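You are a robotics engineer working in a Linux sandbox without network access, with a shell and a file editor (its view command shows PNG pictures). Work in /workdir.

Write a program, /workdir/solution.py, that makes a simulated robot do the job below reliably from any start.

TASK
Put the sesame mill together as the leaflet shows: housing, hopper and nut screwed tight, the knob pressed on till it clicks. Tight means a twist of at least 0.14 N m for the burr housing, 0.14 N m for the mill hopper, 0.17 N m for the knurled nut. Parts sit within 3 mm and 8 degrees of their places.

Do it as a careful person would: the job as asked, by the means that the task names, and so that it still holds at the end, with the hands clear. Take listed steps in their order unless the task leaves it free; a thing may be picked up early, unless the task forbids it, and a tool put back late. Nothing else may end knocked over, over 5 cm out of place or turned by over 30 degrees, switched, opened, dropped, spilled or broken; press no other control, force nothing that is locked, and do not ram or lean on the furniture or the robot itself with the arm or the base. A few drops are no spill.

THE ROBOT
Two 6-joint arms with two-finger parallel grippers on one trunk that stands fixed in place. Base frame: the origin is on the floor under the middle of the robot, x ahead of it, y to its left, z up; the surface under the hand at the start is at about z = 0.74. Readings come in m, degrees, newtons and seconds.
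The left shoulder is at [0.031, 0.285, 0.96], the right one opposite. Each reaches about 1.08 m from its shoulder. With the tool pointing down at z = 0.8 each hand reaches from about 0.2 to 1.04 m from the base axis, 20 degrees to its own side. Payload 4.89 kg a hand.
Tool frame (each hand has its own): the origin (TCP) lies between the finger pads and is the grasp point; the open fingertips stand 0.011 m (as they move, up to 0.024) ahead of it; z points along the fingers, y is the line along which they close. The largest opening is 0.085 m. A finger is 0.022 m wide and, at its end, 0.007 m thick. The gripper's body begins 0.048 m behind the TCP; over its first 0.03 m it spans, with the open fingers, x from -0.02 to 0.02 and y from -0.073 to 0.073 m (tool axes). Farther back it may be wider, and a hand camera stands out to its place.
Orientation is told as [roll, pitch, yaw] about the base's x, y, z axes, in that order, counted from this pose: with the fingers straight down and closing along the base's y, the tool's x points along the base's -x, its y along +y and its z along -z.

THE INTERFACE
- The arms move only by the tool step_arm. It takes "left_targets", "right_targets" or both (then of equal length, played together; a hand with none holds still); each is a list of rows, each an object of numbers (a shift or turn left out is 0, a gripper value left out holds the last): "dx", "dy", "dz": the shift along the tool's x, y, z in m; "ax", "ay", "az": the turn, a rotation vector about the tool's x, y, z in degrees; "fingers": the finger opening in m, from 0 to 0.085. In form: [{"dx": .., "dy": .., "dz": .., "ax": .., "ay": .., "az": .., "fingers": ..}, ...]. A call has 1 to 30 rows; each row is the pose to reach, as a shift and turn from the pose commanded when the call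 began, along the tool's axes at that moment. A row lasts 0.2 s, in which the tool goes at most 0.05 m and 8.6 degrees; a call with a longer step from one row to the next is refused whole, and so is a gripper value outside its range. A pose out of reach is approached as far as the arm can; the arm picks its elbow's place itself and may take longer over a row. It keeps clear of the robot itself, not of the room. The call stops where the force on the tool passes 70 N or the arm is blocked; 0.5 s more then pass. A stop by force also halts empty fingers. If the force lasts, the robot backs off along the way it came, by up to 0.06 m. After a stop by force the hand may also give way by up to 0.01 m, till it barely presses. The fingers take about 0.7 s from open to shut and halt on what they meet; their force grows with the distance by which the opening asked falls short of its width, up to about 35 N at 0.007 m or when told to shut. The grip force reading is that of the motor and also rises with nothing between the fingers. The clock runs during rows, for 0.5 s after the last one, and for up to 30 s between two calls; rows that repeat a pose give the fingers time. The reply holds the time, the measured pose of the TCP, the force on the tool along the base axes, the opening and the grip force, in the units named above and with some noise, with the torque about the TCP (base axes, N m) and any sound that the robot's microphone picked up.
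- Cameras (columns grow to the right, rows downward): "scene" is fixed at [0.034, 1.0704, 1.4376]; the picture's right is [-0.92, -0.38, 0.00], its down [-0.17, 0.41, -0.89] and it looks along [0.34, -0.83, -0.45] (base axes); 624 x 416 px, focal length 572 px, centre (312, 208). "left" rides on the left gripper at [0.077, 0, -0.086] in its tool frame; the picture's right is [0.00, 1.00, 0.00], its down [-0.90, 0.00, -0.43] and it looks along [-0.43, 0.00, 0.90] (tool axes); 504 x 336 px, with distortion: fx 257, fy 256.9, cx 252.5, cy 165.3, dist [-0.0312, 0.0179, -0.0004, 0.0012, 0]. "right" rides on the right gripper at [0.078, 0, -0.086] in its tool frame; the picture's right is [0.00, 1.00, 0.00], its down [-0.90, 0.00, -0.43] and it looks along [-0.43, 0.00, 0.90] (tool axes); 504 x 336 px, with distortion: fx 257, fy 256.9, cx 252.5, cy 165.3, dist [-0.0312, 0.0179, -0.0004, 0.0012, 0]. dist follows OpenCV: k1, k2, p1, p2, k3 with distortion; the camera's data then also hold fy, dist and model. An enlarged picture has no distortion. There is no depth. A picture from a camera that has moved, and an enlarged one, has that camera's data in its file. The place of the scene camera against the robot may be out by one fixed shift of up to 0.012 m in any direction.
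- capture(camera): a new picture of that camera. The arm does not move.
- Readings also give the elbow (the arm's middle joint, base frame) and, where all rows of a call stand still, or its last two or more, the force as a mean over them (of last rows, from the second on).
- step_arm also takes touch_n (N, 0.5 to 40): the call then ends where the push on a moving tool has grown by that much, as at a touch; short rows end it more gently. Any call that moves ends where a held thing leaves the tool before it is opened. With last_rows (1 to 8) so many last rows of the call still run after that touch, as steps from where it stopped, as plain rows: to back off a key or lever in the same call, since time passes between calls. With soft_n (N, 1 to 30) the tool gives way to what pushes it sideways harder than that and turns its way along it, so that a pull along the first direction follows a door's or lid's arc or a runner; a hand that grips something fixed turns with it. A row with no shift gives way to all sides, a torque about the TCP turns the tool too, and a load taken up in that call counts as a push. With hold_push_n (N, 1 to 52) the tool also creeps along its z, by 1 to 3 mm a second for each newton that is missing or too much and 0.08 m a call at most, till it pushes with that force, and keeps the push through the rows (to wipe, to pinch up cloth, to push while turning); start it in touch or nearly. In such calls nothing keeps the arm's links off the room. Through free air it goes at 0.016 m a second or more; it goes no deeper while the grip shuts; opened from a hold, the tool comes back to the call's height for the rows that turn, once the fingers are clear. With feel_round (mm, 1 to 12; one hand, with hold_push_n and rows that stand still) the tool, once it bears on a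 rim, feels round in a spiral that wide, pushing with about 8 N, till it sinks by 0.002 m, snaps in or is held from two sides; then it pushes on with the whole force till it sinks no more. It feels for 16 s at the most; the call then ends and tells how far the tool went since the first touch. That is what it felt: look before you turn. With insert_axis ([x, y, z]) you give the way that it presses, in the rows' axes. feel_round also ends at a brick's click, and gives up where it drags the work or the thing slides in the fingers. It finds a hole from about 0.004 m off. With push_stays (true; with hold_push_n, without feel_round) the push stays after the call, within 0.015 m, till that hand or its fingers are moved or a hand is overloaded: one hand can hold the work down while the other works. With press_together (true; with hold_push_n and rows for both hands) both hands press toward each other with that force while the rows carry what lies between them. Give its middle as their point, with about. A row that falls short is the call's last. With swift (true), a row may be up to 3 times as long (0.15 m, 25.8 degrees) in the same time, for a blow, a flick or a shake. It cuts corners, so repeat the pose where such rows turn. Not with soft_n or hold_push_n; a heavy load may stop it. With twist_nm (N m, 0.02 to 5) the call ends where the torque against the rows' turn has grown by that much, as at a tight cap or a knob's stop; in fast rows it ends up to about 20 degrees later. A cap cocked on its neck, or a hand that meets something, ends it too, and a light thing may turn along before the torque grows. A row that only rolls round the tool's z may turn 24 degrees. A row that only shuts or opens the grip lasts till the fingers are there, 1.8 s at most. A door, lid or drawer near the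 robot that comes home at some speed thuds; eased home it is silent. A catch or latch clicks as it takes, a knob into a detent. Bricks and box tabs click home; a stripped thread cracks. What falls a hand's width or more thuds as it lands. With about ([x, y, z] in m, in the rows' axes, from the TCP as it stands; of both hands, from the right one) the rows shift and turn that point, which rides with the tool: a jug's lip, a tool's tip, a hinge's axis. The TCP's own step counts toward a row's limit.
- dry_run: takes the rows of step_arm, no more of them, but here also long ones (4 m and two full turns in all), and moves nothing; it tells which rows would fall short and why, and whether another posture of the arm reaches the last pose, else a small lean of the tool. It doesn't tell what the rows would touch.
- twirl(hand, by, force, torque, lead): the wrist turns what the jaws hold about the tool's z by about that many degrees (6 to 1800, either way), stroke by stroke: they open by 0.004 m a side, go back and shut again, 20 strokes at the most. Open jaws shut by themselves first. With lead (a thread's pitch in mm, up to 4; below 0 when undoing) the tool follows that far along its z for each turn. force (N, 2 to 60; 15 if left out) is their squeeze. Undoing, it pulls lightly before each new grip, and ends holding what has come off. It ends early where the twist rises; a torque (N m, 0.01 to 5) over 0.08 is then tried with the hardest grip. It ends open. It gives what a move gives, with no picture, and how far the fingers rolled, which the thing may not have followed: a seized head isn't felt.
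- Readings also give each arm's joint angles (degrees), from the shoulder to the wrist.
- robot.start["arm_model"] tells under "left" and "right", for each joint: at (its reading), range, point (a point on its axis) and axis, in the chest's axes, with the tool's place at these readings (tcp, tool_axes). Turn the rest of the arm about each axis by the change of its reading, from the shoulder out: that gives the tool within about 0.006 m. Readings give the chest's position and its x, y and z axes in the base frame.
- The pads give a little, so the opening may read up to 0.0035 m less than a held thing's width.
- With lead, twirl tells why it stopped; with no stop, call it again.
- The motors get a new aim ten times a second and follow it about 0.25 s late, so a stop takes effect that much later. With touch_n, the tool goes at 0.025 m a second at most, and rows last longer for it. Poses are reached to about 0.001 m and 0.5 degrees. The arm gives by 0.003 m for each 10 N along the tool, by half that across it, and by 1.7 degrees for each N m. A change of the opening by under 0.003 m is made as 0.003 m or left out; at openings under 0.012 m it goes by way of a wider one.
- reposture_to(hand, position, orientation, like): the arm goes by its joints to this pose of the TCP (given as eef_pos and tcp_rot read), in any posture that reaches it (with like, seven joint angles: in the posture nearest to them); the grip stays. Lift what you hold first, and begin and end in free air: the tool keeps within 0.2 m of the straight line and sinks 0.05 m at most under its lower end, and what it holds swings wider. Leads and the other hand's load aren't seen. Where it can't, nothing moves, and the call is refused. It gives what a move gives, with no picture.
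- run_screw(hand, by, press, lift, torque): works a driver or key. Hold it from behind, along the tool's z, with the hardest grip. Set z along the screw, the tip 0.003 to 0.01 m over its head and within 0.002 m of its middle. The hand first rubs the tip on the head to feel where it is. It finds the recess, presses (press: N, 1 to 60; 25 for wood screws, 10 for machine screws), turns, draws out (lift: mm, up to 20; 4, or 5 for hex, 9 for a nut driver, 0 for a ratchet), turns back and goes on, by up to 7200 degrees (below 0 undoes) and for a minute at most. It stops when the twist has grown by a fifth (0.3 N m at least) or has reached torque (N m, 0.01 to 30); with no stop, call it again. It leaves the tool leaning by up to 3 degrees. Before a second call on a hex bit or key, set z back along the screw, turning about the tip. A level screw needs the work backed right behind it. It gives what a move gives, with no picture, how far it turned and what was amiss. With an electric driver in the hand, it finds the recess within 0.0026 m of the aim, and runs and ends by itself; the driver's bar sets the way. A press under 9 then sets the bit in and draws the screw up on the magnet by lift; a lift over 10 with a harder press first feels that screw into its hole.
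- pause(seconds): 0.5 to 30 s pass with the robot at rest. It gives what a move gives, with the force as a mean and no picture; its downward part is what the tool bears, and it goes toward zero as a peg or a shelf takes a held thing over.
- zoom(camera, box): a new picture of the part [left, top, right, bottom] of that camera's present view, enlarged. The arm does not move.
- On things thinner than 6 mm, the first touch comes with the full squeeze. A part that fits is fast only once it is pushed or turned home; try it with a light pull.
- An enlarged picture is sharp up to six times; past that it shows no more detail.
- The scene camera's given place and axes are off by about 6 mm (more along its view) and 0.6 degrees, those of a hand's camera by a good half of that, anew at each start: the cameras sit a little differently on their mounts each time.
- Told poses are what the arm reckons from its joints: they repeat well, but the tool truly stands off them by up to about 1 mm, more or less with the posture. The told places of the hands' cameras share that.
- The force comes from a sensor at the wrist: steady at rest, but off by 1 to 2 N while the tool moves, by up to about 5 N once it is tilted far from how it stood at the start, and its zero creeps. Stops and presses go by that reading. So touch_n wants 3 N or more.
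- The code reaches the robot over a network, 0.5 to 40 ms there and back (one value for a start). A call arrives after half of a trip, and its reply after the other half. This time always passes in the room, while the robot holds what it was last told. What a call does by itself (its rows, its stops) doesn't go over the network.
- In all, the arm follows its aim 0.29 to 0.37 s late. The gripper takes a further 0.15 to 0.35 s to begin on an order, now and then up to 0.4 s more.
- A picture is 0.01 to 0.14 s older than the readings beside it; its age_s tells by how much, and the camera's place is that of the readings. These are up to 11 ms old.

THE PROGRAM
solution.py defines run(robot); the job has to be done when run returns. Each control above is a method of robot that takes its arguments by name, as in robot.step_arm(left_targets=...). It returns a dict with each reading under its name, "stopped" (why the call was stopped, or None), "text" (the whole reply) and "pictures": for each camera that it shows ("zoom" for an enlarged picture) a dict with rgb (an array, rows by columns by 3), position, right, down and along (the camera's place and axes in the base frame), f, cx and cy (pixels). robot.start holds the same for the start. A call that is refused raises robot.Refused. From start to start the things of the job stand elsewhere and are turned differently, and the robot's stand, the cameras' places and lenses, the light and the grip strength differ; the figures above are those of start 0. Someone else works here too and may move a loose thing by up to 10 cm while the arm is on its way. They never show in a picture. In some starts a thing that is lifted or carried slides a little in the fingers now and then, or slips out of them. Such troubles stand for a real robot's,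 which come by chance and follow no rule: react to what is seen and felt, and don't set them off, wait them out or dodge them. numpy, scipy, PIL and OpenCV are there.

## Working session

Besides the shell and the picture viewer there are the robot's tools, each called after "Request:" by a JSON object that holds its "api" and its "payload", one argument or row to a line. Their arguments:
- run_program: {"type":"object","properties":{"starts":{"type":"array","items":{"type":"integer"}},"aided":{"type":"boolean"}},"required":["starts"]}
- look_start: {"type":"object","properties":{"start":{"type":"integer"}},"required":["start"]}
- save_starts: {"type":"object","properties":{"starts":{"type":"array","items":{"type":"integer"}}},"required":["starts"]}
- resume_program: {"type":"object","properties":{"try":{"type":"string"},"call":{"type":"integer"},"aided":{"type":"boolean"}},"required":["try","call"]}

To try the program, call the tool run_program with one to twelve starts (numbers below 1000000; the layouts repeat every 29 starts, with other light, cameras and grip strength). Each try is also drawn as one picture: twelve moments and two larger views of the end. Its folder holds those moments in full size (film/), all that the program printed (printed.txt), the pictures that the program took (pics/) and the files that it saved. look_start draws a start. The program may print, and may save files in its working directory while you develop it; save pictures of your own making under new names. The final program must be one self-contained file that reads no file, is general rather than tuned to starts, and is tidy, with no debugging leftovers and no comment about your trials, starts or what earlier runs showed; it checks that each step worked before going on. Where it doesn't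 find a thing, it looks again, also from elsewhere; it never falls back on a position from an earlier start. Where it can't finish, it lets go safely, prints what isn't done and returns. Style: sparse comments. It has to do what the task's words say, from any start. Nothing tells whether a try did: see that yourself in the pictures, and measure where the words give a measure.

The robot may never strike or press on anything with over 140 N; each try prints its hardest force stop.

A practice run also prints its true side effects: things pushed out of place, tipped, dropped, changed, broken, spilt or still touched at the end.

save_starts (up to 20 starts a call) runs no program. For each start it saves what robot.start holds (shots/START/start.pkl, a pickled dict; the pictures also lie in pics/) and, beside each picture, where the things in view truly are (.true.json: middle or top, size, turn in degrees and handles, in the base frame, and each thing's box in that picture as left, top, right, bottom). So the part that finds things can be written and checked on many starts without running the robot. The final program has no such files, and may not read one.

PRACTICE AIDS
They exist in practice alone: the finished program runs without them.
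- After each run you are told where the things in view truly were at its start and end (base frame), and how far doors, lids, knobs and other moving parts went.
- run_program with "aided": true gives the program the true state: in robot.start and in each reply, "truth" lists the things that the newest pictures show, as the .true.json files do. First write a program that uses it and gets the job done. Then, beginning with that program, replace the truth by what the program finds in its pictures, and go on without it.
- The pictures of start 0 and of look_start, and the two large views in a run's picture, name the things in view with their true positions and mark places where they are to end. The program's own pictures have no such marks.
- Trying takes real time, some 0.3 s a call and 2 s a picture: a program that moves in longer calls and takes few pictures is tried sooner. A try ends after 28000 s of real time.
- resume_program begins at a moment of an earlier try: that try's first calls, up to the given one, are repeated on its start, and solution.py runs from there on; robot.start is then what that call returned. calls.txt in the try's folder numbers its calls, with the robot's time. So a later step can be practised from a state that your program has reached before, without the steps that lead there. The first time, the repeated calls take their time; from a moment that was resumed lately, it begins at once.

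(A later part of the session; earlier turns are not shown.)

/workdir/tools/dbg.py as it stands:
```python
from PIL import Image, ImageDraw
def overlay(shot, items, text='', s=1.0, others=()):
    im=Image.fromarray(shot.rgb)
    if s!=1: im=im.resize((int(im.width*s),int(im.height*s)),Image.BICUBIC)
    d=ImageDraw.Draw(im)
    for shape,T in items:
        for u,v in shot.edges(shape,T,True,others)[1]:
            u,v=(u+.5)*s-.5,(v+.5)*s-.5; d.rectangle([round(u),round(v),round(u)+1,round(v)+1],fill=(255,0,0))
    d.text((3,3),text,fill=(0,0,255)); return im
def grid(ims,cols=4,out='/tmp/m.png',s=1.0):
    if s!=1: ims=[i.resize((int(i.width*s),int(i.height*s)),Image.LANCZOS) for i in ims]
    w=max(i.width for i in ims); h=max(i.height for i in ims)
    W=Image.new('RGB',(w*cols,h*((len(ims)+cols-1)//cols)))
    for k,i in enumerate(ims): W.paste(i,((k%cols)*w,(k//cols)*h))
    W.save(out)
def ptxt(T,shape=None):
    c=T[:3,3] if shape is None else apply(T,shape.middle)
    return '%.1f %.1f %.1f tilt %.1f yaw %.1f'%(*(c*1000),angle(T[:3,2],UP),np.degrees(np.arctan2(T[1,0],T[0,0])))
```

```bash
cd /workdir && sed -n 1,260p src/job.py
```

```text
ORDER = ['housing', 'shaft', 'cone', 'ring', 'sleeve', 'hopper', 'lid', 'crank', 'nut', 'knob']
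# width, height of the fingertips over the part's foot (mm), directions in which the jaws may close
ROUND = range(0, 360, 15)
GRIPS = {
    'cup': (59, 24, ROUND), 'housing': (58, 6, ROUND), 'shaft': (7, 72, range(0, 360, 60)), 'cone': (18, 15, range(0, 360, 60)), 'ring': (40.8, 18, ROUND),
    'sleeve': (15, 25, ROUND), 'hopper': (58, 30, ROUND), 'lid': (58, 8.5, ROUND), 'crank': (19, 3, (90,)),
    'nut': (24, 3.5, ROUND), 'knob': (24, 12, ROUND)}
# height of each part's foot in the finished mill (mm)
SEATS = {'cup': 0, 'housing': 38.2, 'shaft': 39.2, 'cone': 53, 'ring': 52.4, 'sleeve': 77.8, 'hopper': 60.6, 'lid': 103.7, 'crank': 123.4,
         'nut': 135.2, 'knob': 127}
# pitch, and height over the seat at which the thread begins (mm)
THREADS = {'housing': (3, 4.6), 'hopper': (3, 4.6), 'nut': (1, 6.6)}
MATES = {'cone': 'shaft', 'crank': 'shaft', 'ring': 'housing'}


def width_of(name):
    return GRIPS[name][0] * MM


class Handling(Search):
    """Picking parts up and setting them down."""

    def __init__(self, robot):
        super().__init__(robot)
        self.origins = {}
        self.blocked = []

    def merit(self, hand, G, opening, name):
        """How freely the open hand comes in to a part; below 0 where it does not."""
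        poses, balls = [G, backed(G, 0.02), backed(G, 0.05)], hull(opening)
        floor, side = (self.room(hand, poses, balls, solids) / MM for solids in (self.floors(), self.things(name)))
        tried = sum(np.linalg.norm(G[:3, 3] - B[:3, 3]) < 0.01 and abs(G[:3, 1] @ B[:3, 1]) > 0.8 for B in self.blocked)
        ease = min(floor, side) if min(floor, side) < 0.5 else 2 * min(floor, 3) + min(side, 8) + min(hand.links.slack(G), 20) / 5
        return ease - 12 * tried

    def grasps(self, name):
        _, height, directions = GRIPS[name]
        return [self.parts[name] @ pose((0, 0, height * MM + tip(width_of(name))), spin(UP, direction - 90) @ DOWN) for direction in directions]

    def depth(self, name, held, opening):
        """How far the hand backs off till its fingertips are clear of the part."""
        return tip(opening) - points_of(name, held)[:, 2].min() + 0.009

    def take(self, hand, name, grasps):
        width = width_of(name)
        merit, G, opening = best_of((self.merit(hand, G, width + spare, name) + spare / 0.008 - angle(G[:3, 0], DOWN[:, 0]) / 90, G, width + spare)
                                    for G in grasps for spare in (0.018, 0.01))
        above = backed(G, self.depth(name, inv(G) @ self.parts[name], opening))
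        self.travel(hand, above, opening)
        hand.settle(above)
        hand.follow([G], touch_n=4, rest=1)
        if np.linalg.norm(hand.now[:3, 3] - G[:3, 3]) < 0.002:
            hand.settle(G)
            hand.grip(0)
        print('[%d] gripped' % COUNT[0], name, hand.opening, 'merit %.1f' % merit, ptxt(hand.now @ pose(axes=DOWN)))  # DEV
        if abs(hand.opening - width) > 0.003:
            self.blocked.append(G)
            hand.grip(max(opening, hand.opening + 0.008))
            hand.follow([above], pace=0.5)
            raise Failure(f'the {name} was not gripped')
        hand.part, hand.held = name, inv(hand.now) @ self.parts.pop(name)
        hand.follow([shifted(hand.aim, UP * 0.025)], pace=0.5, rest=1)

    def let_go(self, hand):
        hand.ease()
        name, hand.part = hand.part, None
        self.parts[name] = hand.load
        hand.grip(width_of(name) + 0.012)
        hand.aim = hand.now
        hand.follow([backed(hand.aim, self.depth(name, hand.held, hand.opening))], pace=0.5)

    def inspect(self, hand):
        """Measures how the part sits in the fingers, where it may have slid."""
        shape = SHAPES[hand.part]
        shot = hand.shoot(middle_of(hand.part, hand.load), shape.reach + 0.008)
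        axes = shot.tool[:3, :3]
        kept = fit(shape, shot.tool @ hand.held, [shot], [0.06, 0.3, 0.06, 0.1, 0.1, 2], True, frame=axes)
        slips = (pose((x * MM, 0, z * MM), spin([0, 1, 0], turn)) for x in (-3, 0, 3) for z in (0, 4, 8) for turn in (-8, 0, 8))
        tried = sorted((shot.tool @ slip @ hand.held for slip in slips), key=lambda T: -match(shape, T, [shot], True, blur=4))
        slid = (fit(shape, T, [shot], [2, 0.5, 3, 1, 5, 3], True, frame=axes) for T in tried[:6])
        quality, T = best_of([(match(shape, kept, [shot], True) + 0.08, kept)] + [(match(shape, T, [shot], True), T) for T in slid])
        note('held', hand.part, [shot], T, '%s match %.2f %s -> %s' % ('kept' if T is kept else 'SLID', match(shape, T, [shot], True), ptxt(pose(axes=DOWN) @ hand.held), ptxt(pose(axes=DOWN) @ inv(shot.tool) @ T)))  # DEV
        if hand.opening < width_of(hand.part) - 0.005:
            raise Dropped(f'the {hand.part} slipped out')
        if quality < 0.25:
            raise Failure(f'the {hand.part} sits askew in the fingers')
        hand.held = inv(shot.tool) @ T

    def set_down(self, hand, rest):
        """Lowers the held part to a resting pose and lets go."""
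        self.travel(hand, shifted(rest @ inv(hand.held), UP * 0.02))
        try:
            self.inspect(hand)
        except Failure as trouble:
            if isinstance(trouble, Dropped):
                raise
        goal = rest @ inv(hand.held)
        hand.follow([shifted(goal, UP * 0.015)], rest=1)
        hand.follow([shifted(goal, -UP * 0.003)], touch_n=3)
        self.let_go(hand)

    def stand_up(self, hand, name):
        """Takes a lying part with the hand leaning one way, and sets it down on its foot with the hand leaning the other."""
        T, width, shape = self.parts[name], width_of(name), SHAPES[name]
        T = self.parts[name] = pose(T[:3, 3], posture(tilt_of(T), np.degrees(np.arctan2(T[1, 2], T[0, 2]))))
        spots = [middle_of(name, T) + spin(UP, heading) @ [far, 0, 0] for far in (0, 0.03, 0.05) for heading in range(0, 360 if far else 1, 45)]
        spots = [np.r_[spot[:2], self.levels(spot)] for spot in spots if len(self.levels(spot, shape.radius + 0.01)) == 1]
        spots = [spot for spot in spots if min(solid.distance(spot[None])[0] for solid in self.things(name)) > shape.radius + 0.015] or spots
        plans = []
        for slant, flip in ((58, 180), (54, 180), (50, 180), (25, 0), (30, 0), (35, 0)):
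            reach = 0.011 * np.sin(np.radians(slant)) + shape.height * 0.5 - 0.009
            grasps = [T @ backed(pose((depth * MM, 0, reach), facing(0, slant) @ spin(UP, flip)), tip(width)) for depth in range(5, -5, -1)]
            ease, G = best_of((self.merit(hand, G, width + 0.01, name), G) for G in grasps)
            for k, spot in enumerate(spots[:4]):
                for rest in (pose(spot, spin(UP, yaw)) for yaw in range(0, 360, 30)):
                    P = rest @ inv(T) @ G
                    plans.append((min(ease, self.merit(hand, P, width + 0.012, name)) - angle(G[:3, 0], P[:3, 0]) / 200 - k / 2, G, rest))
        merit, G, self.origins[name] = best_of(plans)
        print('stand up', merit, ptxt(G @ pose(axes=DOWN)), ptxt(self.origins[name] @ inv(T) @ G @ pose(axes=DOWN)))  # DEV
        self.take(hand, name, [G])
        self.set_down(hand, self.origins[name])


class Job(Handling):
    """Putting the mill together on its cup."""

    def __init__(self, robot):
        super().__init__(robot)
        self.mill = ['cup']

    @property
    def axis(self):
        return self.parts['cup'][:3, 3]

    def seat(self, name, yaw=0.0):
        return pose(self.axis + UP * SEATS[name] * MM, spin(UP, yaw))

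    def top(self):
        return self.table + max(SEATS[name] * MM + SHAPES[name].height for name in self.mill)

    def others(self, name):
        return [(SHAPES[other], self.parts[other]) for other in self.mill if other != name]

    def fetch(self, name):
        """Picks a part up, upright and from above; returns the hand."""
        for _ in range(4):
            self.find([name])
            if name not in self.parts:
                raise Failure(f'the {name} was not found')
            side = -self.parts['crank'][1, 0] if name == 'nut' else self.parts[name][1, 3]
            hand = self.left if side > 0 else self.right
            self.park(self.other(hand))
            if self.parts[name][2, 3] < self.table + 0.045:
                self.locate(hand, name)
                self.origins[name] = self.parts[name]
            if tilt_of(self.parts[name]) < 40:
                self.take(hand, name, self.grasps(name))
                return hand
            self.stand_up(hand, name)
        raise Failure(f'the {name} does not stay upright')

    def shift_mill(self, by):
        for name in self.mill:
            self.parts[name] = shifted(self.parts[name], by * [1, 1, 0])

    def widest(self):
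        return next(name for name in ('lid', 'hopper', 'housing', 'cup') if name in self.mill)

    def measure_mill(self, hand):
        """Whether the mill shows near its known place, which is then corrected."""
        name = self.widest()
        shape, T = SHAPES[name], self.parts[name]
        shot = hand.shoot(apply(T, UP * shape.height), 0.04)
        self.shift_mill(slide(shape, T, [shot], 0.01, others=self.others(name))[1][:3, 3] - T[:3, 3])
        start, others = self.parts[name], self.others(name)
        found = fit(shape, start, [shot], [2, 2, 0.05, 0.05, 0.05, 0.1], others=others)
        if shape.period and 'ring' not in self.mill:
            found = fit(shape, find_key(shape, found, [shot], others), [shot], [1, 1, 0.05, 0.05, 0.05, 3], True, others, (0.7, 0.4, 0.3))
        note('mill', name, [shot], found, 'match %.2f' % match(shape, found, [shot], others=others))  # DEV
        self.shift_mill(found[:3, 3] - start[:3, 3])
        self.parts[name] = self.seat(name, yaw_of(found))
        return match(shape, found, [shot], others=others) > 0.35

    def find_mill(self, hand):
        name = self.widest()
        shape, T = SHAPES[name], self.parts[name]
        self.travel(hand, self.view_from_above(hand, np.r_[self.axis[:2], self.top()], 0.3, 22))
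        shot = hand.shoot(T[:3, 3], 0.17)
        value, found = slide(shape, T, [shot], 0.13, 0.002, others=self.others(name))
        note('find', name, [shot], found, 'match %.2f' % value)  # DEV
        self.shift_mill(found[:3, 3] - T[:3, 3])

    def measure_shaft(self, hand):
        shape = SHAPES['tip']
        T = self.seat('shaft', yaw_of(self.parts['shaft']))
        foot = T[:3, 3]
        shot = hand.shoot(apply(T, UP * shape.height), 0.012)
        T = slide(shape, T, [shot], 0.007, 0.25 * MM)[1]
        T = fit(shape, T, [shot], [1, 1, 0.1, 0.05, 0.05, 0.1], spreads=(0.5, 0.3, 0.2))
        T = fit(shape, find_key(shape, T, [shot]), [shot], [1, 1, 0.1, 0.05, 0.05, 5], True, spreads=(0.3, 0.2, 0.15))
        note('shaft', 'tip', [shot], T, 'match %.2f' % match(shape, T, [shot], True))  # DEV
        lean = np.cross(UP, unit(apply(T, UP * shape.height) - foot))
        self.parts['shaft'] = pose(foot, spin(lean, 180 / np.pi) @ spin(UP, yaw_of(T)))

    def measure_crank(self, hand):
        """The crank's direction, and how far it droops on the shaft."""
        shape, others = SHAPES['crank'], self.others('crank')
        shot = hand.shoot(apply(self.parts['crank'], np.array([PIN / 2, 0, 0])), 0.05)
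        droops = (self.seat('crank') @ pose(axes=posture(droop, heading)) for heading in range(0, 360, 3) for droop in (0, 6))
        tried = sorted(droops, key=lambda T: -match(shape, T, [shot], True, others, 4))
        poses = [fit(shape, T, [shot], [1.5, 1.5, 0.1, 0.3, 1, 3], True, others, frame=T[:3, :3]) for T in tried[:4]]
        quality, self.parts['crank'] = best_of((match(shape, T, [shot], True, others), T) for T in poses)
        note('crank', 'crank', [shot], self.parts['crank'], 'match %.2f' % quality)  # DEV

    def place_of(self, name):
        """Where the part's foot comes to rest."""
        if name == 'knob':
            return apply(self.parts['crank'], np.array([PIN, 0, 0.0035]))
        return self.seat(name)[:3, 3]

    def tool_yaw(self, hand):
        """A yaw for the tool at which the held part fits its mate; the crank is to point to the hand that will hold it."""
        name, grip = hand.part, yaw_of(pose(axes=DOWN) @ hand.held)
        if name == 'nut':
            return yaw_of(self.parts['crank'])
        wanted = wrap(self.crank_heading() - grip) if name == 'crank' else 0
        if name in MATES:
            return wanted + wrap(yaw_of(self.parts[MATES[name]]) - grip - wanted, SHAPES[MATES[name]].period)
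        return wanted

    def crank_heading(self):
        return -95 if 'nut' in self.parts and self.parts['nut'][1, 3] > 0.15 else 95

    def sight(self, hand):
        """Brings the camera over the part's place, with the part beside it, and measures both."""
        name = hand.part
        for attempt in range(3):
            height = self.top() + points_of(name, hand.held)[:, 2].max() + 0.018
            views = (pose(np.r_[self.place_of(name)[:2], height], facing(self.tool_yaw(hand) + turn)) @ pose((-0.058, 0, 0))
                     for turn in (0, 60, -60, 90, -90, 120, -120, 180))
            view = next((view for view in views if self.clear(hand, view)), None)
            if view is None:
                raise Failure(f'the {hand.name} arm does not reach the mill')
            self.travel(hand, view)
            if self.measure_mill(hand):
                break
            self.find_mill(hand)
        else:
            raise Failure('the mill was not found')
        if name in ('cone', 'sleeve', 'lid', 'crank', 'nut'):
            self.measure_shaft(hand)
        if 'crank' in self.mill:
            self.measure_crank(hand)
        self.inspect(hand)

    def bring(self, hand):
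        """Lowers the held part on to its place, or as near as the shaft's tip lets the hand come."""
        name = hand.part
```

```bash
cd /workdir && sed -n 260,480p src/job.py; cat src/dev.py; cat exp/f1.py; cat tools/geo.py tools/build.py
```

```text
        name = hand.part
        start = THREADS[name][1] * MM if name in THREADS else 0
        for attempt in range(3):
            self.sight(hand)
            place = self.place_of(name)
            lean = self.parts['shaft'][:3, 2] * [0.1, 0.1, 0] * (name in ('cone', 'sleeve', 'lid', 'crank', 'nut')) if 'shaft' in self.mill else 0
            goal = pose(place, spin(UP, self.tool_yaw(hand) + yaw_of(pose(axes=DOWN) @ hand.held))) @ inv(hand.held)
            entry = 0.016 if name == 'knob' else self.top() - place[2]
            palm = self.top() + 0.0015 - (goal[2, 3] + 0.048)
            above = shifted(goal, lean + UP * (entry + 0.005))
            self.travel(hand, above)
            hand.settle(above)
            path = [shifted(goal, lean + UP * (entry - 0.012))] * int(entry > 0.02)
            touched = hand.follow(path + [shifted(goal, lean * (name == 'nut') + UP * max(palm, start - 0.005))], touch_n=5, rest=1)
            left = hand.now[2, 3] - goal[2, 3]
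            print('[%d] lowered' % COUNT[0], name, 'left %.1f' % (left / MM), 'palm %.1f' % (palm / MM), bool(touched), hand.force)  # DEV
            if left < max(palm, start) + 0.0022 and (touched or palm > -0.003):
                return
            hand.follow([above], pace=0.5)
        raise Failure(f'the {name} does not go into its place')

    def confirm(self, hand, name):
        """Looks whether a part that was let go over its seat has sunk on to it."""
        shape, others, released = SHAPES[name], self.others(name), self.parts[name]
        seat = self.seat(name, yaw_of(released))
        shot = hand.shoot(middle_of(name, seat), shape.reach + 0.012)
        poses = [fit(shape, shifted(seat, UP * up * MM), [shot], [0.2, 0.2, 3, 0.3, 0.3, 3], True, others, (1, 0.6, 0.3)) for up in (0, 2, 4, 6, 8)]
        quality, T = best_of((match(shape, T, [shot], True, others), T) for T in poses)
        note('check', name, [shot], T, 'match %.2f up %.1f' % (quality, (T[2, 3] - seat[2, 3]) / MM))  # DEV
        if T[2, 3] - seat[2, 3] > 0.0025 and quality > 0.25:
            self.parts[name] = T
            raise Failure(f'the {name} has not sunk to its seat')

    def done(self, name):
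        self.parts[name] = pose(self.place_of(name), spin(UP, yaw_of(self.parts[name])))
        self.mill.append(name)

    def set_in(self, name):
        hand = self.fetch(name)
        self.bring(hand)
        if name == 'crank':
            hand.follow([turned(shifted(hand.aim, UP * 0.0005), self.axis, wrap(self.crank_heading() - yaw_of(hand.load)))], pace=0.5)
        self.let_go(hand)
        if name in ('cone', 'ring'):
            self.confirm(hand, name)
        self.done(name)

    def stroke(self, hand, degrees, pitch, **options):
        """Turns the held part clockwise along its thread; returns whether the twist stopped it, and how far it got."""
        centre, before = hand.load[:3, 3], hand.yaw
        path = [shifted(turned(hand.aim, centre, -a), -UP * pitch * MM * a / 360) for a in np.linspace(0, degrees, int(degrees / 8) + 2)[1:]]
        stopped = hand.follow(path, **options)
        return bool(stopped), (before - hand.yaw + 30) % 360 - 30

    def regrip(self, hand, centre, middle, yaw):
        """Takes a new grip at that yaw, going there by way of the middle one."""
        name, height, foot = hand.part, hand.now[2, 3], hand.load[2, 3]
        hand.ease()
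        hand.grip(width_of(name) + 0.01)
        hand.aim = hand.now
        path = [pose((*centre[:2], height), facing(a)) for a in np.linspace(middle + wrap(hand.yaw - middle), yaw, 3)]
        hand.follow(path, rest=1)
        hand.settle(path[-1])
        hand.grip(0)
        hand.held = inv(hand.now) @ pose((*centre[:2], foot))
        if abs(hand.opening - width_of(name)) > 0.004:
            raise Failure(f'the grip on the {name} was lost')

    def screw_on(self, name):
        """Screws housing or hopper home; the push keeps the cup from turning along."""
        hand = self.fetch(name)
        self.bring(hand)
        snapshot(self, name + '_on')  # DEV
        self.mill.append(name)
        self.parts[name] = self.seat(name)
        centre, total, push, twist = hand.load[:3, 3], 0, 18, 0
        while total < 800 and not (twist > 0.19 and total > 470):
            if wrap(hand.yaw + 110, 400) < 15:
                self.regrip(hand, centre, 0, 110)
            hand.push(push)
            stopped, gain = self.stroke(hand, hand.yaw + 110, 0, hold_push_n=push, twist_nm=np.clip(0.18 - hand.torque[2], 0.08, 0.3))
            total += max(gain, 5)
            if stopped:
                hand.push(push)
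                total += self.stroke(hand, 9, 0, hold_push_n=push, pace=0.35, rest=1)[1]
            twist = hand.torque[2]
            print('[%d] stroke' % COUNT[0], round(total), stopped, 'foot %.1f' % ((hand.load[2, 3] - self.seat(name)[2, 3]) / MM), hand.force, hand.torque, hand.opening)  # DEV
        sunk = hand.load[2, 3] - self.seat(name)[2, 3] < 0.003
        self.let_go(hand)
        self.parts[name] = self.seat(name)
        if not (twist > 0.19 and sunk):
            raise Failure(f'the {name} is not screwed tight')

    def screw_nut(self):
        """Screws the nut home while the other hand's fingers stand either side of the crank's arm."""
        hand = self.fetch('nut')
        helper = self.other(hand)
        self.bring(hand)
        snapshot(self, 'nut_on')  # DEV
        self.mill.append('nut')
        self.parts['nut'] = self.seat('nut')
        middle = yaw_of(self.parts['crank'])
        fork = backed(self.seat('crank', middle) @ pose((0.057, 0, 0), facing(180, 52)), 0.014)
        self.travel(helper, backed(fork, 0.05), 0.04)
        try:
            helper.follow([fork], touch_n=4)
            helper.grip(0.016)
            total, stopped = 0, False
            while total < 2800 and not (stopped and total > 1900):
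                if wrap(hand.yaw - middle + 75, 400) < 15:
                    self.regrip(hand, self.axis, middle, middle + 75)
                stopped, gain = self.stroke(hand, wrap(hand.yaw - middle) + 75, 1, twist_nm=np.clip(0.2 - hand.torque[2], 0.1, 0.3))
                total += max(gain, 15)
                print('[%d] stroke' % COUNT[0], round(total), stopped, 'foot %.1f' % ((hand.load[2, 3] - self.seat('nut')[2, 3]) / MM), hand.force, hand.torque, hand.opening)  # DEV
            twists = []
            # the pads slip on the knurl at about twice the twist asked for; short strokes keep the nut between them
            for yaw in (75, -15, 45):
                self.regrip(hand, self.axis, middle, middle + yaw)
                for _ in range(3):
                    self.stroke(hand, 12, 0, pace=0.4, rest=1)
                    twists.append(hand.torque[2])
            print('[%d] twists' % COUNT[0], twists)  # DEV
            self.let_go(hand)
        finally:
            helper.grip(0.04)
            helper.follow([backed(fork, 0.05)], pace=0.5)
        self.parts['nut'] = self.seat('nut')
        self.park(helper)
        if max(twists) < 0.2:
            raise Failure('the nut is not screwed tight')

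    def press_knob(self):
        """Sets the knob on the crank's pin and presses on its top with both fingertips till it clicks."""
        hand = self.fetch('knob')
        hand.snapped = False
        self.bring(hand)
        snapshot(self, 'knob_on')  # DEV
        self.let_go(hand)
        self.mill.append('knob')
        hand.grip(0.013)
        above = pose(np.r_[self.parts['knob'][:2, 3], hand.aim[2, 3]], facing(yaw_of(self.parts['crank']) - 90 * np.sign(self.parts['crank'][1, 0])))
        hand.follow([above], rest=1)
        hand.settle(above)
        touched = hand.follow([shifted(above, -UP * 0.016)], touch_n=4)
        for force in (14, 24, 34, 44):
            if touched and not hand.snapped:
                hand.push(force, 5)
                print('[%d] press' % COUNT[0], force, hand.force, ptxt(hand.now @ pose(axes=DOWN)), hand.snapped)  # DEV
        hand.ease()
        hand.follow([above], pace=0.5)
        if not hand.snapped:
            raise Failure('the knob did not click')

    def free_hands(self):
        """Puts back what is held; a part that is on the mill is only let go."""
        for hand in self.hands:
            try:
                if hand.part in self.mill:
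                    self.let_go(hand)
                elif hand.part:
                    self.set_down(hand, self.origins[hand.part])
            except Dropped:
                hand.part = None

    def draw_near(self):
        """Brings a cup that stands at the edge of the arms' reach a little nearer."""
        if min(hand.links.slack(pose(self.axis + UP * 0.19, DOWN)) for hand in self.hands) < 15:
            self.set_down(self.fetch('cup'), shifted(self.origins['cup'], -0.04 * unit(self.origins['cup'][:3, 3] * [1, 1, 0])))
            self.parts['cup'] = pose((*self.axis[:2], self.table))

    def prepare(self):
        for attempt in range(3):
            self.find(['cup'])
            if 'cup' not in self.parts:
                break
            try:
                for hand in self.hands:
                    if not hand.misfit.any():
                        self.calibrate(hand)
                self.find(ORDER)
                return self.draw_near()
            except Failure as trouble:
                print(f'Again: {trouble}.')
                del self.parts['cup']
        raise Failure('the cup was not found')

    def fit_part(self, name):
        step = {'housing': self.screw_on, 'hopper': self.screw_on, 'nut': lambda _: self.screw_nut(), 'knob': lambda _: self.press_knob()}.get(name, self.set_in)
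        for attempt in range(6):
            try:
                return step(name)
            except Failure as trouble:
                if isinstance(trouble, Dropped):
                    for hand in self.hands:
                        hand.part = None
                self.free_hands()
                if name in self.mill or attempt == 5:
                    raise
                print(f'Again: {trouble}.')


def run(robot):
    job = Job(robot)
    left = list(ORDER)
    left = resume(job, left)  # DEV
    try:
        job.prepare = (lambda: None) if job.boards else job.prepare  # DEV
        job.prepare()
        del job.prepare  # DEV
        while left:
            snapshot(job, 'pre_' + left[0])  # DEV
            job.fit_part(left[0])
            left.pop(0)
        print('The mill is put together.')
    except (Failure, robot.Refused) as trouble:
        print(f'Not finished: {trouble}. Not done: {", ".join(left)}.')
    for hand in job.hands:
        try:
            job.park(hand)
        except (Failure, robot.Refused) as trouble:
            print(f'Not parked: {trouble}.')


# ---- dev wrapper
import pickle, base64, zlib, traceback, io
from PIL import Image, ImageDraw
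np.set_printoptions(suppress=True, linewidth=200)
LOG = []
COUNT = [0]
NAMES = dict(cup='mill cup', shaft='mill shaft', cone='cone burr', ring='ring burr', sleeve='spacer sleeve', lid='hopper lid', crank='mill crank',
             housing='burr housing', hopper='mill hopper', nut='knurled nut', knob='crank knob')


def ptxt(T):
    return '(%.1f %.1f %.1f t%.1f>%.0f y%.1f)' % (*(T[:3, 3] * 1000), angle(T[:3, 2], UP), np.degrees(np.arctan2(T[1, 2], T[0, 2])), yaw_of(T))


def note(tag, name, shots, T, text='', quiet=False):
    if not quiet:
        print('[%d]' % COUNT[0], tag, name, '' if T is None else ptxt(T), text)
    LOG.append((COUNT[0], tag, name, [{k: v for k, v in s.__dict__.items() if k != 'cache'} for s in shots], T, text))


class Proxy:
    def __init__(self, robot):
        self.__dict__['r'] = robot

    def __getattr__(self, k):
        v = getattr(self.r, k)
        if k in ('start', 'Refused'):
            return v

        def f(**a):
            COUNT[0] += 1
            o = v(**a)
            CLOCK[0] = o.get('t', CLOCK[0])
            if o['stopped'] and 'as much as was asked' not in o['stopped'] and 'amount asked' not in o['stopped']:
                print('[%d] STOP' % COUNT[0], o['stopped'][:200])
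            for line in o['text'].split('\n'):
                if 'heard' in line.lower():
                    print('[%d] SOUND' % COUNT[0], line[:200])
            return o
        return f


CLOCK = [0]


def snapshot(job, tag):
    state = dict(count=COUNT[0], job={k: v for k, v in job.__dict__.items() if k not in ('hands', 'fixtures', 'left', 'right')},
                 fixtures=[(s.back, s.half) for s in job.fixtures],
                 hands=[{k: v for k, v in h.__dict__.items() if k not in ('robot', 'links')} for h in job.hands])
    pickle.dump(state, open('state_%s.pkl' % tag, 'wb'))
    print('[%d] snapshot %s t=%.0f' % (COUNT[0], tag, CLOCK[0]))


def restore(job):
    state = pickle.loads(zlib.decompress(base64.b64decode(STATE)))
    COUNT[0] = state['count']
    job.__dict__.update(state['job'])
    for h, d in zip(job.hands, state['hands']):
        h.__dict__.update(d)
    job.fixtures = [Solid(inv(b), *half) for b, half in state['fixtures']]


def resume(job, left):
    if STATE:
        restore(job)
    return [name for name in left if name not in job.mill]


def true_survey(job):
    have = {t['name']: t for t in job.left.robot.start['truth']}
    job.fixtures = []
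    best = min(TRUTH, key=lambda L: sum(np.abs(np.array(L[n]['centre']) - have[n]['centre']).sum() for n in have if n in L))
    for k, n in NAMES.items():
        if n not in best:
            continue
        t = best[n]
        R = spin(UP, t['yaw']) if t['tilt'] < 45 else posture(t['tilt'], t['yaw'])
        job.parts[k] = pose(t['centre'], R) @ pose(-SHAPES[k].middle - ([0.032, 0, 0.003] if k == 'crank' else np.zeros(3)))
    for n in ('burr board', 'crank board'):
        job.boards.append((*best[n]['centre'][:2], best[n]['yaw'] + 90))
    t = best['mill leaflet']
    job.fixtures.append(Solid(pose(t['centre'], spin(UP, t['yaw'] + 90) @ spin([0, 1, 0], 36)) @ pose((0.1, 0, 0)), 0.1, 0.21, 0.165))
    job.fixtures.append(Solid(pose((t['centre'][0] + 1.19, 0, 1)), 1, 3, 3))


def run(robot):
    if STATE:
        robot.start.update(pickle.loads(zlib.decompress(base64.b64decode(MODEL))))
    try:
        main(Proxy(robot))
    except Exception:
        print(traceback.format_exc())
    finally:
        print('end t=%.0f calls=%d' % (CLOCK[0], COUNT[0]))
        pickle.dump(LOG, open('log.pkl', 'wb'))
def main(robot):
    job = Job(robot)
    job.prepare()
    snapshot(job, 'pre_housing')
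    print('missing', [n for n in ORDER if n not in job.parts])
"""geometric dry run with true places and stubbed vision: finds reach and route failures"""
import sys, time
args=sys.argv[1:]; sys.argv=['x']
exec(open('/workdir/tools/mock.py').read().split("if __name__")[0])
import io, contextlib
class M2(Mock):
    def step_arm(s,**k):
        job=s.job; h=next(h for h in job.hands if h.name+'_targets' in k); A=s.T[h.name]; y0=yaw_of(A@pose(axes=DOWN))
        for r in k[h.name+'_targets']:
            B=A@pose([r.get(x,0) for x in('dx','dy','dz')],spin([r.get(x,0) for x in('ax','ay','az')],1))
            sl=h.links.slack(B)
            if sl<s.low[0]: s.low=(sl,s.step,h.name,B[:3,3].round(3).tolist())
            if job.boards and sl>=2:
                g=job.room(h,[B],job.body(h),job.fixtures[:2])
                if g<s.gap[0]: s.gap=(g,s.step)
        o=Mock.step_arm(s,**{a:b for a,b in k.items() if a!='twist_nm'})
        r=k[h.name+'_targets'][-1]
        if 'fingers' in r:
            s.w[h.name]=r['fingers'] if r['fingers']>0 else width_of(s.want)
        if 'touch_n' in k and h.part and h.part!='cup':
            place=job.place_of(h.part); L=s.T[h.name]@h.held
            stop=place[2]+(THREADS[h.part][1]*MM if h.part in THREADS else 0)
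            if np.linalg.norm(L[:2,3]-place[:2])<0.005 and L[2,3]<stop:
                s.T[h.name]=shifted(s.T[h.name],UP*(stop-L[2,3])); s.turn=0
                o=s.reply(); o['stopped']='as much as was asked'; return o
        o=s.reply()
        if 'touch_n' in k and s.step=='knob' and not h.part: o['stopped']='as much as was asked' if s.w[h.name]<0.02 else None
        if 'hold_push_n' in k and s.step=='knob': o['text']='heard: snap'
        if h.part in THREADS and h.part in job.mill:
            if 'twist_nm' in k:
                s.turn+=(y0-yaw_of(s.T[h.name]@pose(axes=DOWN))+30)%360-30
                if s.turn>(2400 if h.part=='nut' else 530):
                    o['stopped']='amount asked'
                    if h.part!='nut': h.held=h.held@pose((0,0,-0.004))
            if s.turn>(2400 if h.part=='nut' else 530): o[h.name+'_torque']=[0,0,0.25]
        return o
for i in (map(int,args) if args else range(29)):
    m=M2(i); job=Job(m); m.job=job; m.low=(99,); m.gap=(9,); m.turn=0; m.step='prep'; t=time.time()
    G['TRUTH']=[load(i)]; G['snapshot']=lambda *a:None
    m.start['truth']=list(load(i).values())
    try: true_survey(job)
    except KeyError:
        job.fixtures=[Solid(pose((1.087,0.095,0.873),spin([0,1,0],36))@pose((0.1,0,0)),0.1,0.21,0.165),Solid(pose((2.277,0,1)),1,3,3)]
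    def locate(hand,name):
        middle=middle_of(name,job.parts[name]); top=middle+UP*SHAPES[name].height/2*abs(job.parts[name][2,2])
        job.travel(hand,job.view_from_above(hand,top,0.165)); job.travel(hand,job.view_from_above(hand,middle,0.19+(0.054 if name=='shaft' else 0),-3)); m.want=name
    job.locate=locate; job.measure_mill=lambda h:True; job.measure_shaft=job.measure_crank=job.inspect=lambda h:None; job.confirm=lambda h,n:None
    out=io.StringIO()
    try:
        with contextlib.redirect_stdout(out):
            job.draw_near()
            for name in ORDER:
                m.step=name; job.fit_part(name)
            for h in job.hands: job.park(h)
        res='ok'
    except Failure as e: res='FAIL %s %s'%(m.step,e)
    L=out.getvalue().split('\n')
    print(i,res,'rows',m.rows,'calls',m.n,'slack',np.round(m.low[0]),m.low[1:],'leaflet %.0f'%(m.gap[0]*1000),m.gap[1:],[l.split()[2]+l.split()[5] for l in L if 'gripped' in l and 'merit' in l and float(l.split()[5])<12],[l for l in L if 'Again' in l][:2],'%.0fs'%(time.time()-t),flush=True)
import sys, pickle, zlib, base64, re, argparse
a=argparse.ArgumentParser(); a.add_argument('--exp'); a.add_argument('--state'); a.add_argument('--final',action='store_true'); a.add_argument('--out',default='/workdir/solution.py')
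a=a.parse_args()
import os
parts=[p for p in ['kin','shapes','vision','hand','survey','scene','search','job'] if os.path.exists(f'/workdir/src/{p}.py')]
s=''.join(open(f'/workdir/src/{p}.py').read() for p in parts)
enc=lambda o: repr(base64.b64encode(zlib.compress(pickle.dumps(o))).decode())
if a.final:
    s=''.join(l for l in s.splitlines(True) if not l.rstrip().endswith('# DEV'))
else:
    s=s.replace('def run(robot):','def main(robot):')
    s+=open('/workdir/src/dev.py').read()
    exec(open('/workdir/tools/truth.py').read())
    st=pickle.load(open('/workdir/shots/0/start.pkl','rb'))
    pics={h:dict(st['pictures'][h],rgb=st['pictures'][h]['rgb']*0) for h in('left','right')}
    s+='\nMODEL = '+enc({'arm_model':st['arm_model'],'pictures':pics,'chest position':st['chest position']})+'\n'
    if a.exp:
        s+='TRUTH = pickle.loads(zlib.decompress(base64.b64decode(%s)))\n'%enc([load(i) for i in range(29)])
    s+='STATE = '+(enc(pickle.load(open(a.state,'rb'))) if a.state else 'None')+'\n'
    if a.exp: s+='\n\n'+open(a.exp).read()
open(a.out,'w').write(s)
compile(s,'solution.py','exec')
```

```bash
cd /workdir && cat tools/mock.py | head -70; cat tools/showlog.py; cat tools/truth.py; ls exp runs | head -150 | tr '\n' ' '
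```

```text
"""kinematic mock with a crude renderer: catches crashes before real runs"""
import sys, pickle, os, numpy as np
G={}
exec(compile(open('/workdir/solution.py').read(),'solution.py','exec'),G)
globals().update({k:v for k,v in G.items() if not k.startswith('__')})
exec(open('/workdir/tools/truth.py').read())
G['likeness']=lambda *a:1.0
class Mock:
    class Refused(Exception): pass
    def __init__(s,i):
        s.start=pickle.load(open(f'/workdir/shots/{i}/start.pkl','rb')); s.truth=load(i); s.start['truth']=list(s.truth.values())
        s.T={h:pose(s.start[h+'_eef_pos'],Rotation.from_euler('xyz',s.start[h+'_tcp_rot'],degrees=True).as_matrix()@DOWN) for h in('left','right')}
        s.m={h:inv(s.T[h])@pose(s.start['pictures'][h]['position'],camera_axes(s.start['pictures'][h])) for h in s.T}
        s.w={h:0.085 for h in s.T}; s.n=0; s.rows=0; s.pics=0
        s.parts={}
        for k,n in NAMES.items():
            if n in s.truth:
                t=s.truth[n]; R=spin(UP,t['yaw']) if t['tilt']<45 else posture(t['tilt'],t['yaw'])
                s.parts[k]=pose(t['centre'],R)@pose(-SHAPES[k].middle-([0.032,0,0.003] if k=='crank' else np.zeros(3)))
        s.held={}
    def reply(s):
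        o=dict(stopped=None,text='',pictures={},t=0)
        for h,T in s.T.items():
            o.update({h+'_eef_pos':T[:3,3].tolist(),h+'_tcp_rot':Rotation.from_matrix(T[:3,:3]@DOWN).as_euler('xyz',degrees=True).tolist(),h+'_wrist_force':[0,0,0],h+'_torque':[0,0,0],h+'_gripper_width':s.w[h],h+'_finger_force':0,h+'_mean force':[0,0,0]})
        return o
    def step_arm(s,**k):
        s.n+=1
        for h in s.T:
            rows=k.get(h+'_targets')
            if not rows: continue
            assert len(rows)<=30; s.rows+=len(rows)
            A=s.T[h]; P=A
            for r in rows:
                B=A@pose([r.get(x,0) for x in('dx','dy','dz')],spin([r.get(x,0) for x in('ax','ay','az')],1))
                t=turn_of(P[:3,:3].T@B[:3,:3])
                assert np.linalg.norm(B[:3,3]-P[:3,3])<=0.05 and np.linalg.norm(t)<=(24 if np.hypot(*t[:2])<1e-2 else 8.6),(r,t)
                P=B
                if 'fingers' in r:
                    s.w[h]=r['fingers']
                    near=[n for n,T in s.parts.items() if n in GRIPS and np.linalg.norm(apply(inv(B),apply(T,UP*GRIPS[n][1]*MM))-[0,0,0.02])<0.015 and s.w[h]<GRIPS[n][0]*MM]
                    if h in s.held and s.w[h]>GRIPS[s.held[h][0]][0]*MM: del s.held[h]
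                    elif h not in s.held and near: s.held[h]=(near[-1],inv(B)@s.parts[near[-1]])
                    if h in s.held: s.w[h]=GRIPS[s.held[h][0]][0]*MM
                if h in s.held: s.parts[s.held[h][0]]=B@s.held[h][1]
            s.T[h]=P
        o=s.reply()
        if 'twist_nm' in k:
            s.tw=getattr(s,'tw',0)+1
            if s.tw%3==0: o['stopped']='the torque grew by the amount asked'
        return o
    def pause(s,**k): return s.reply()
    def twirl(s,**k): return s.reply()
    def pic(s,h,f,c):
        s.pics+=1
        C=s.T[h]@s.m[h]; p=dict(position=C[:3,3],right=C[:3,0],down=C[:3,1],along=C[:3,2],f=f,cx=c[0],cy=c[1],rgb=np.zeros((332,504,3),np.uint8))
        sh=Shot(p,C,s.T[h],s.w[h]); im=np.full((332,504,3),60,np.uint8)
        a=np.linspace(0,2*np.pi,73); quads=[]
        for j,(n,T) in enumerate(s.parts.items()):
            u=sh.project(apply(T,SHAPES[n].middle))
            if np.abs(u-[252,166]).max()>900: continue
            sec=SHAPES[n].section
            for (r0,z0),(r1,z1) in zip(sec,np.roll(sec,-1,0)):
                P0=apply(T,np.c_[r0*np.cos(a),r0*np.sin(a),z0+0*a]); P1=apply(T,np.c_[r1*np.cos(a),r1*np.sin(a),z1+0*a])
                Q=np.stack([P0[:-1],P0[1:],P1[1:],P1[:-1]],1); N=np.c_[(z1-z0)*np.cos(a[1:]),(z1-z0)*np.sin(a[1:]),(r0-r1)+0*a[1:]]@T[:3,:3].T; N=unit(N)
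                for q,nn in zip(Q,N):
                    if nn@(sh.eye-q.mean(0))>0: quads.append((-np.linalg.norm(q.mean(0)-sh.eye),sh.project(q),140+60*nn[2]+int(z0*900)%50))
        for d,q,c in sorted(quads,key=lambda t:t[0]): cv2.fillConvexPoly(im,np.int32(np.clip(q,-9000,9000)*16),(c,c,c),cv2.LINE_8,4)
        p['rgb']=im; return p
    def capture(s,camera): return dict(stopped=None,text='',pictures={camera:s.pic(camera,257.,(252.5,165.3))})
    def zoom(s,camera,box):
import sys,pickle
src=''.join(open(f'/workdir/src/{p}.py').read() for p in ['kin','shapes','vision'])
exec(src); exec(open('/workdir/tools/dbg.py').read())
def mk(d):
    s=Shot.__new__(Shot); s.__dict__.update(d); s.cache={}; return s
def loadlog(run):
    import glob
    f=glob.glob(f'/workdir/runs/{run}*/log.pkl')[0] if not run.startswith('/') else run
    return [(n,tag,name,[mk(d) for d in shots],T,text) for n,tag,name,shots,T,text in pickle.load(open(f,'rb'))]
if __name__=='__main__':
    import argparse,re
    a=argparse.ArgumentParser(); a.add_argument('run',nargs='+'); a.add_argument('-k',default=''); a.add_argument('-c',type=int,default=3); a.add_argument('-s',type=float,default=1); a.add_argument('-n',action='store_true')
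    a=a.parse_args(); ims=[]
    for run in a.run:
      for n,tag,name,shots,T,text in loadlog(run):
        lab=f'{n} {tag} {name}'
        if re.search(a.k,lab):
            for s in shots: ims.append(overlay(s,[(SHAPES[name],T)] if name in SHAPES and T is not None and not a.n else [],run[-7:]+' '+lab+' '+text[:12]))
    print(len(ims)); grid(ims,a.c,s=a.s)
import json,collections
def load(i):
    T={}
    for c in ['scene','left','right']:
        for t in json.load(open(f'/workdir/shots/{i}/pics/000_{c}.true.json'))['things']: T[t['name']]=t
    return T
exp: common.py e1.py e10.py e11.py e12.py e13.py e2.py e3.py e4.py e5.py e6.py e7.py e8.py e9.py f1.py  runs: 003_start0 004_start0 005_start0 006_start0 007_start18 008_start0 008_start1 008_start10 008_start11 008_start2 008_start3 008_start4 008_start5 008_start6 008_start7 008_start8 008_start9 009_start18 010_start18 011_start18 012_start18 013_start18 014_start18 015_start18 016_start18 017_start18 018_start18 019_start18 020_start18 021_start18 022_start18 023_start18 024_start18 025_start18 026_start18 027_start18 028_start18 029_start18 030_start0 030_start13 030_start15 030_start8 031_start0 031_start13 031_start15 031_start8 
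```

```bash
cd /workdir && sed -i "s#exec(compile(open('/workdir/solution.py').read(),'solution.py','exec'),G)#exec(compile(open(os.environ.get('SOL','/workdir/solution.py')).read(),'solution.py','exec'),G)#" tools/mock.py && python tools/build.py --exp exp/f1.py --out /tmp/geo_sol.py && (SOL=/tmp/geo_sol.py nohup python tools/geo.py > /tmp/geo.txt 2>&1 &) ; python tools/build.py
```

```text
(no output)
```

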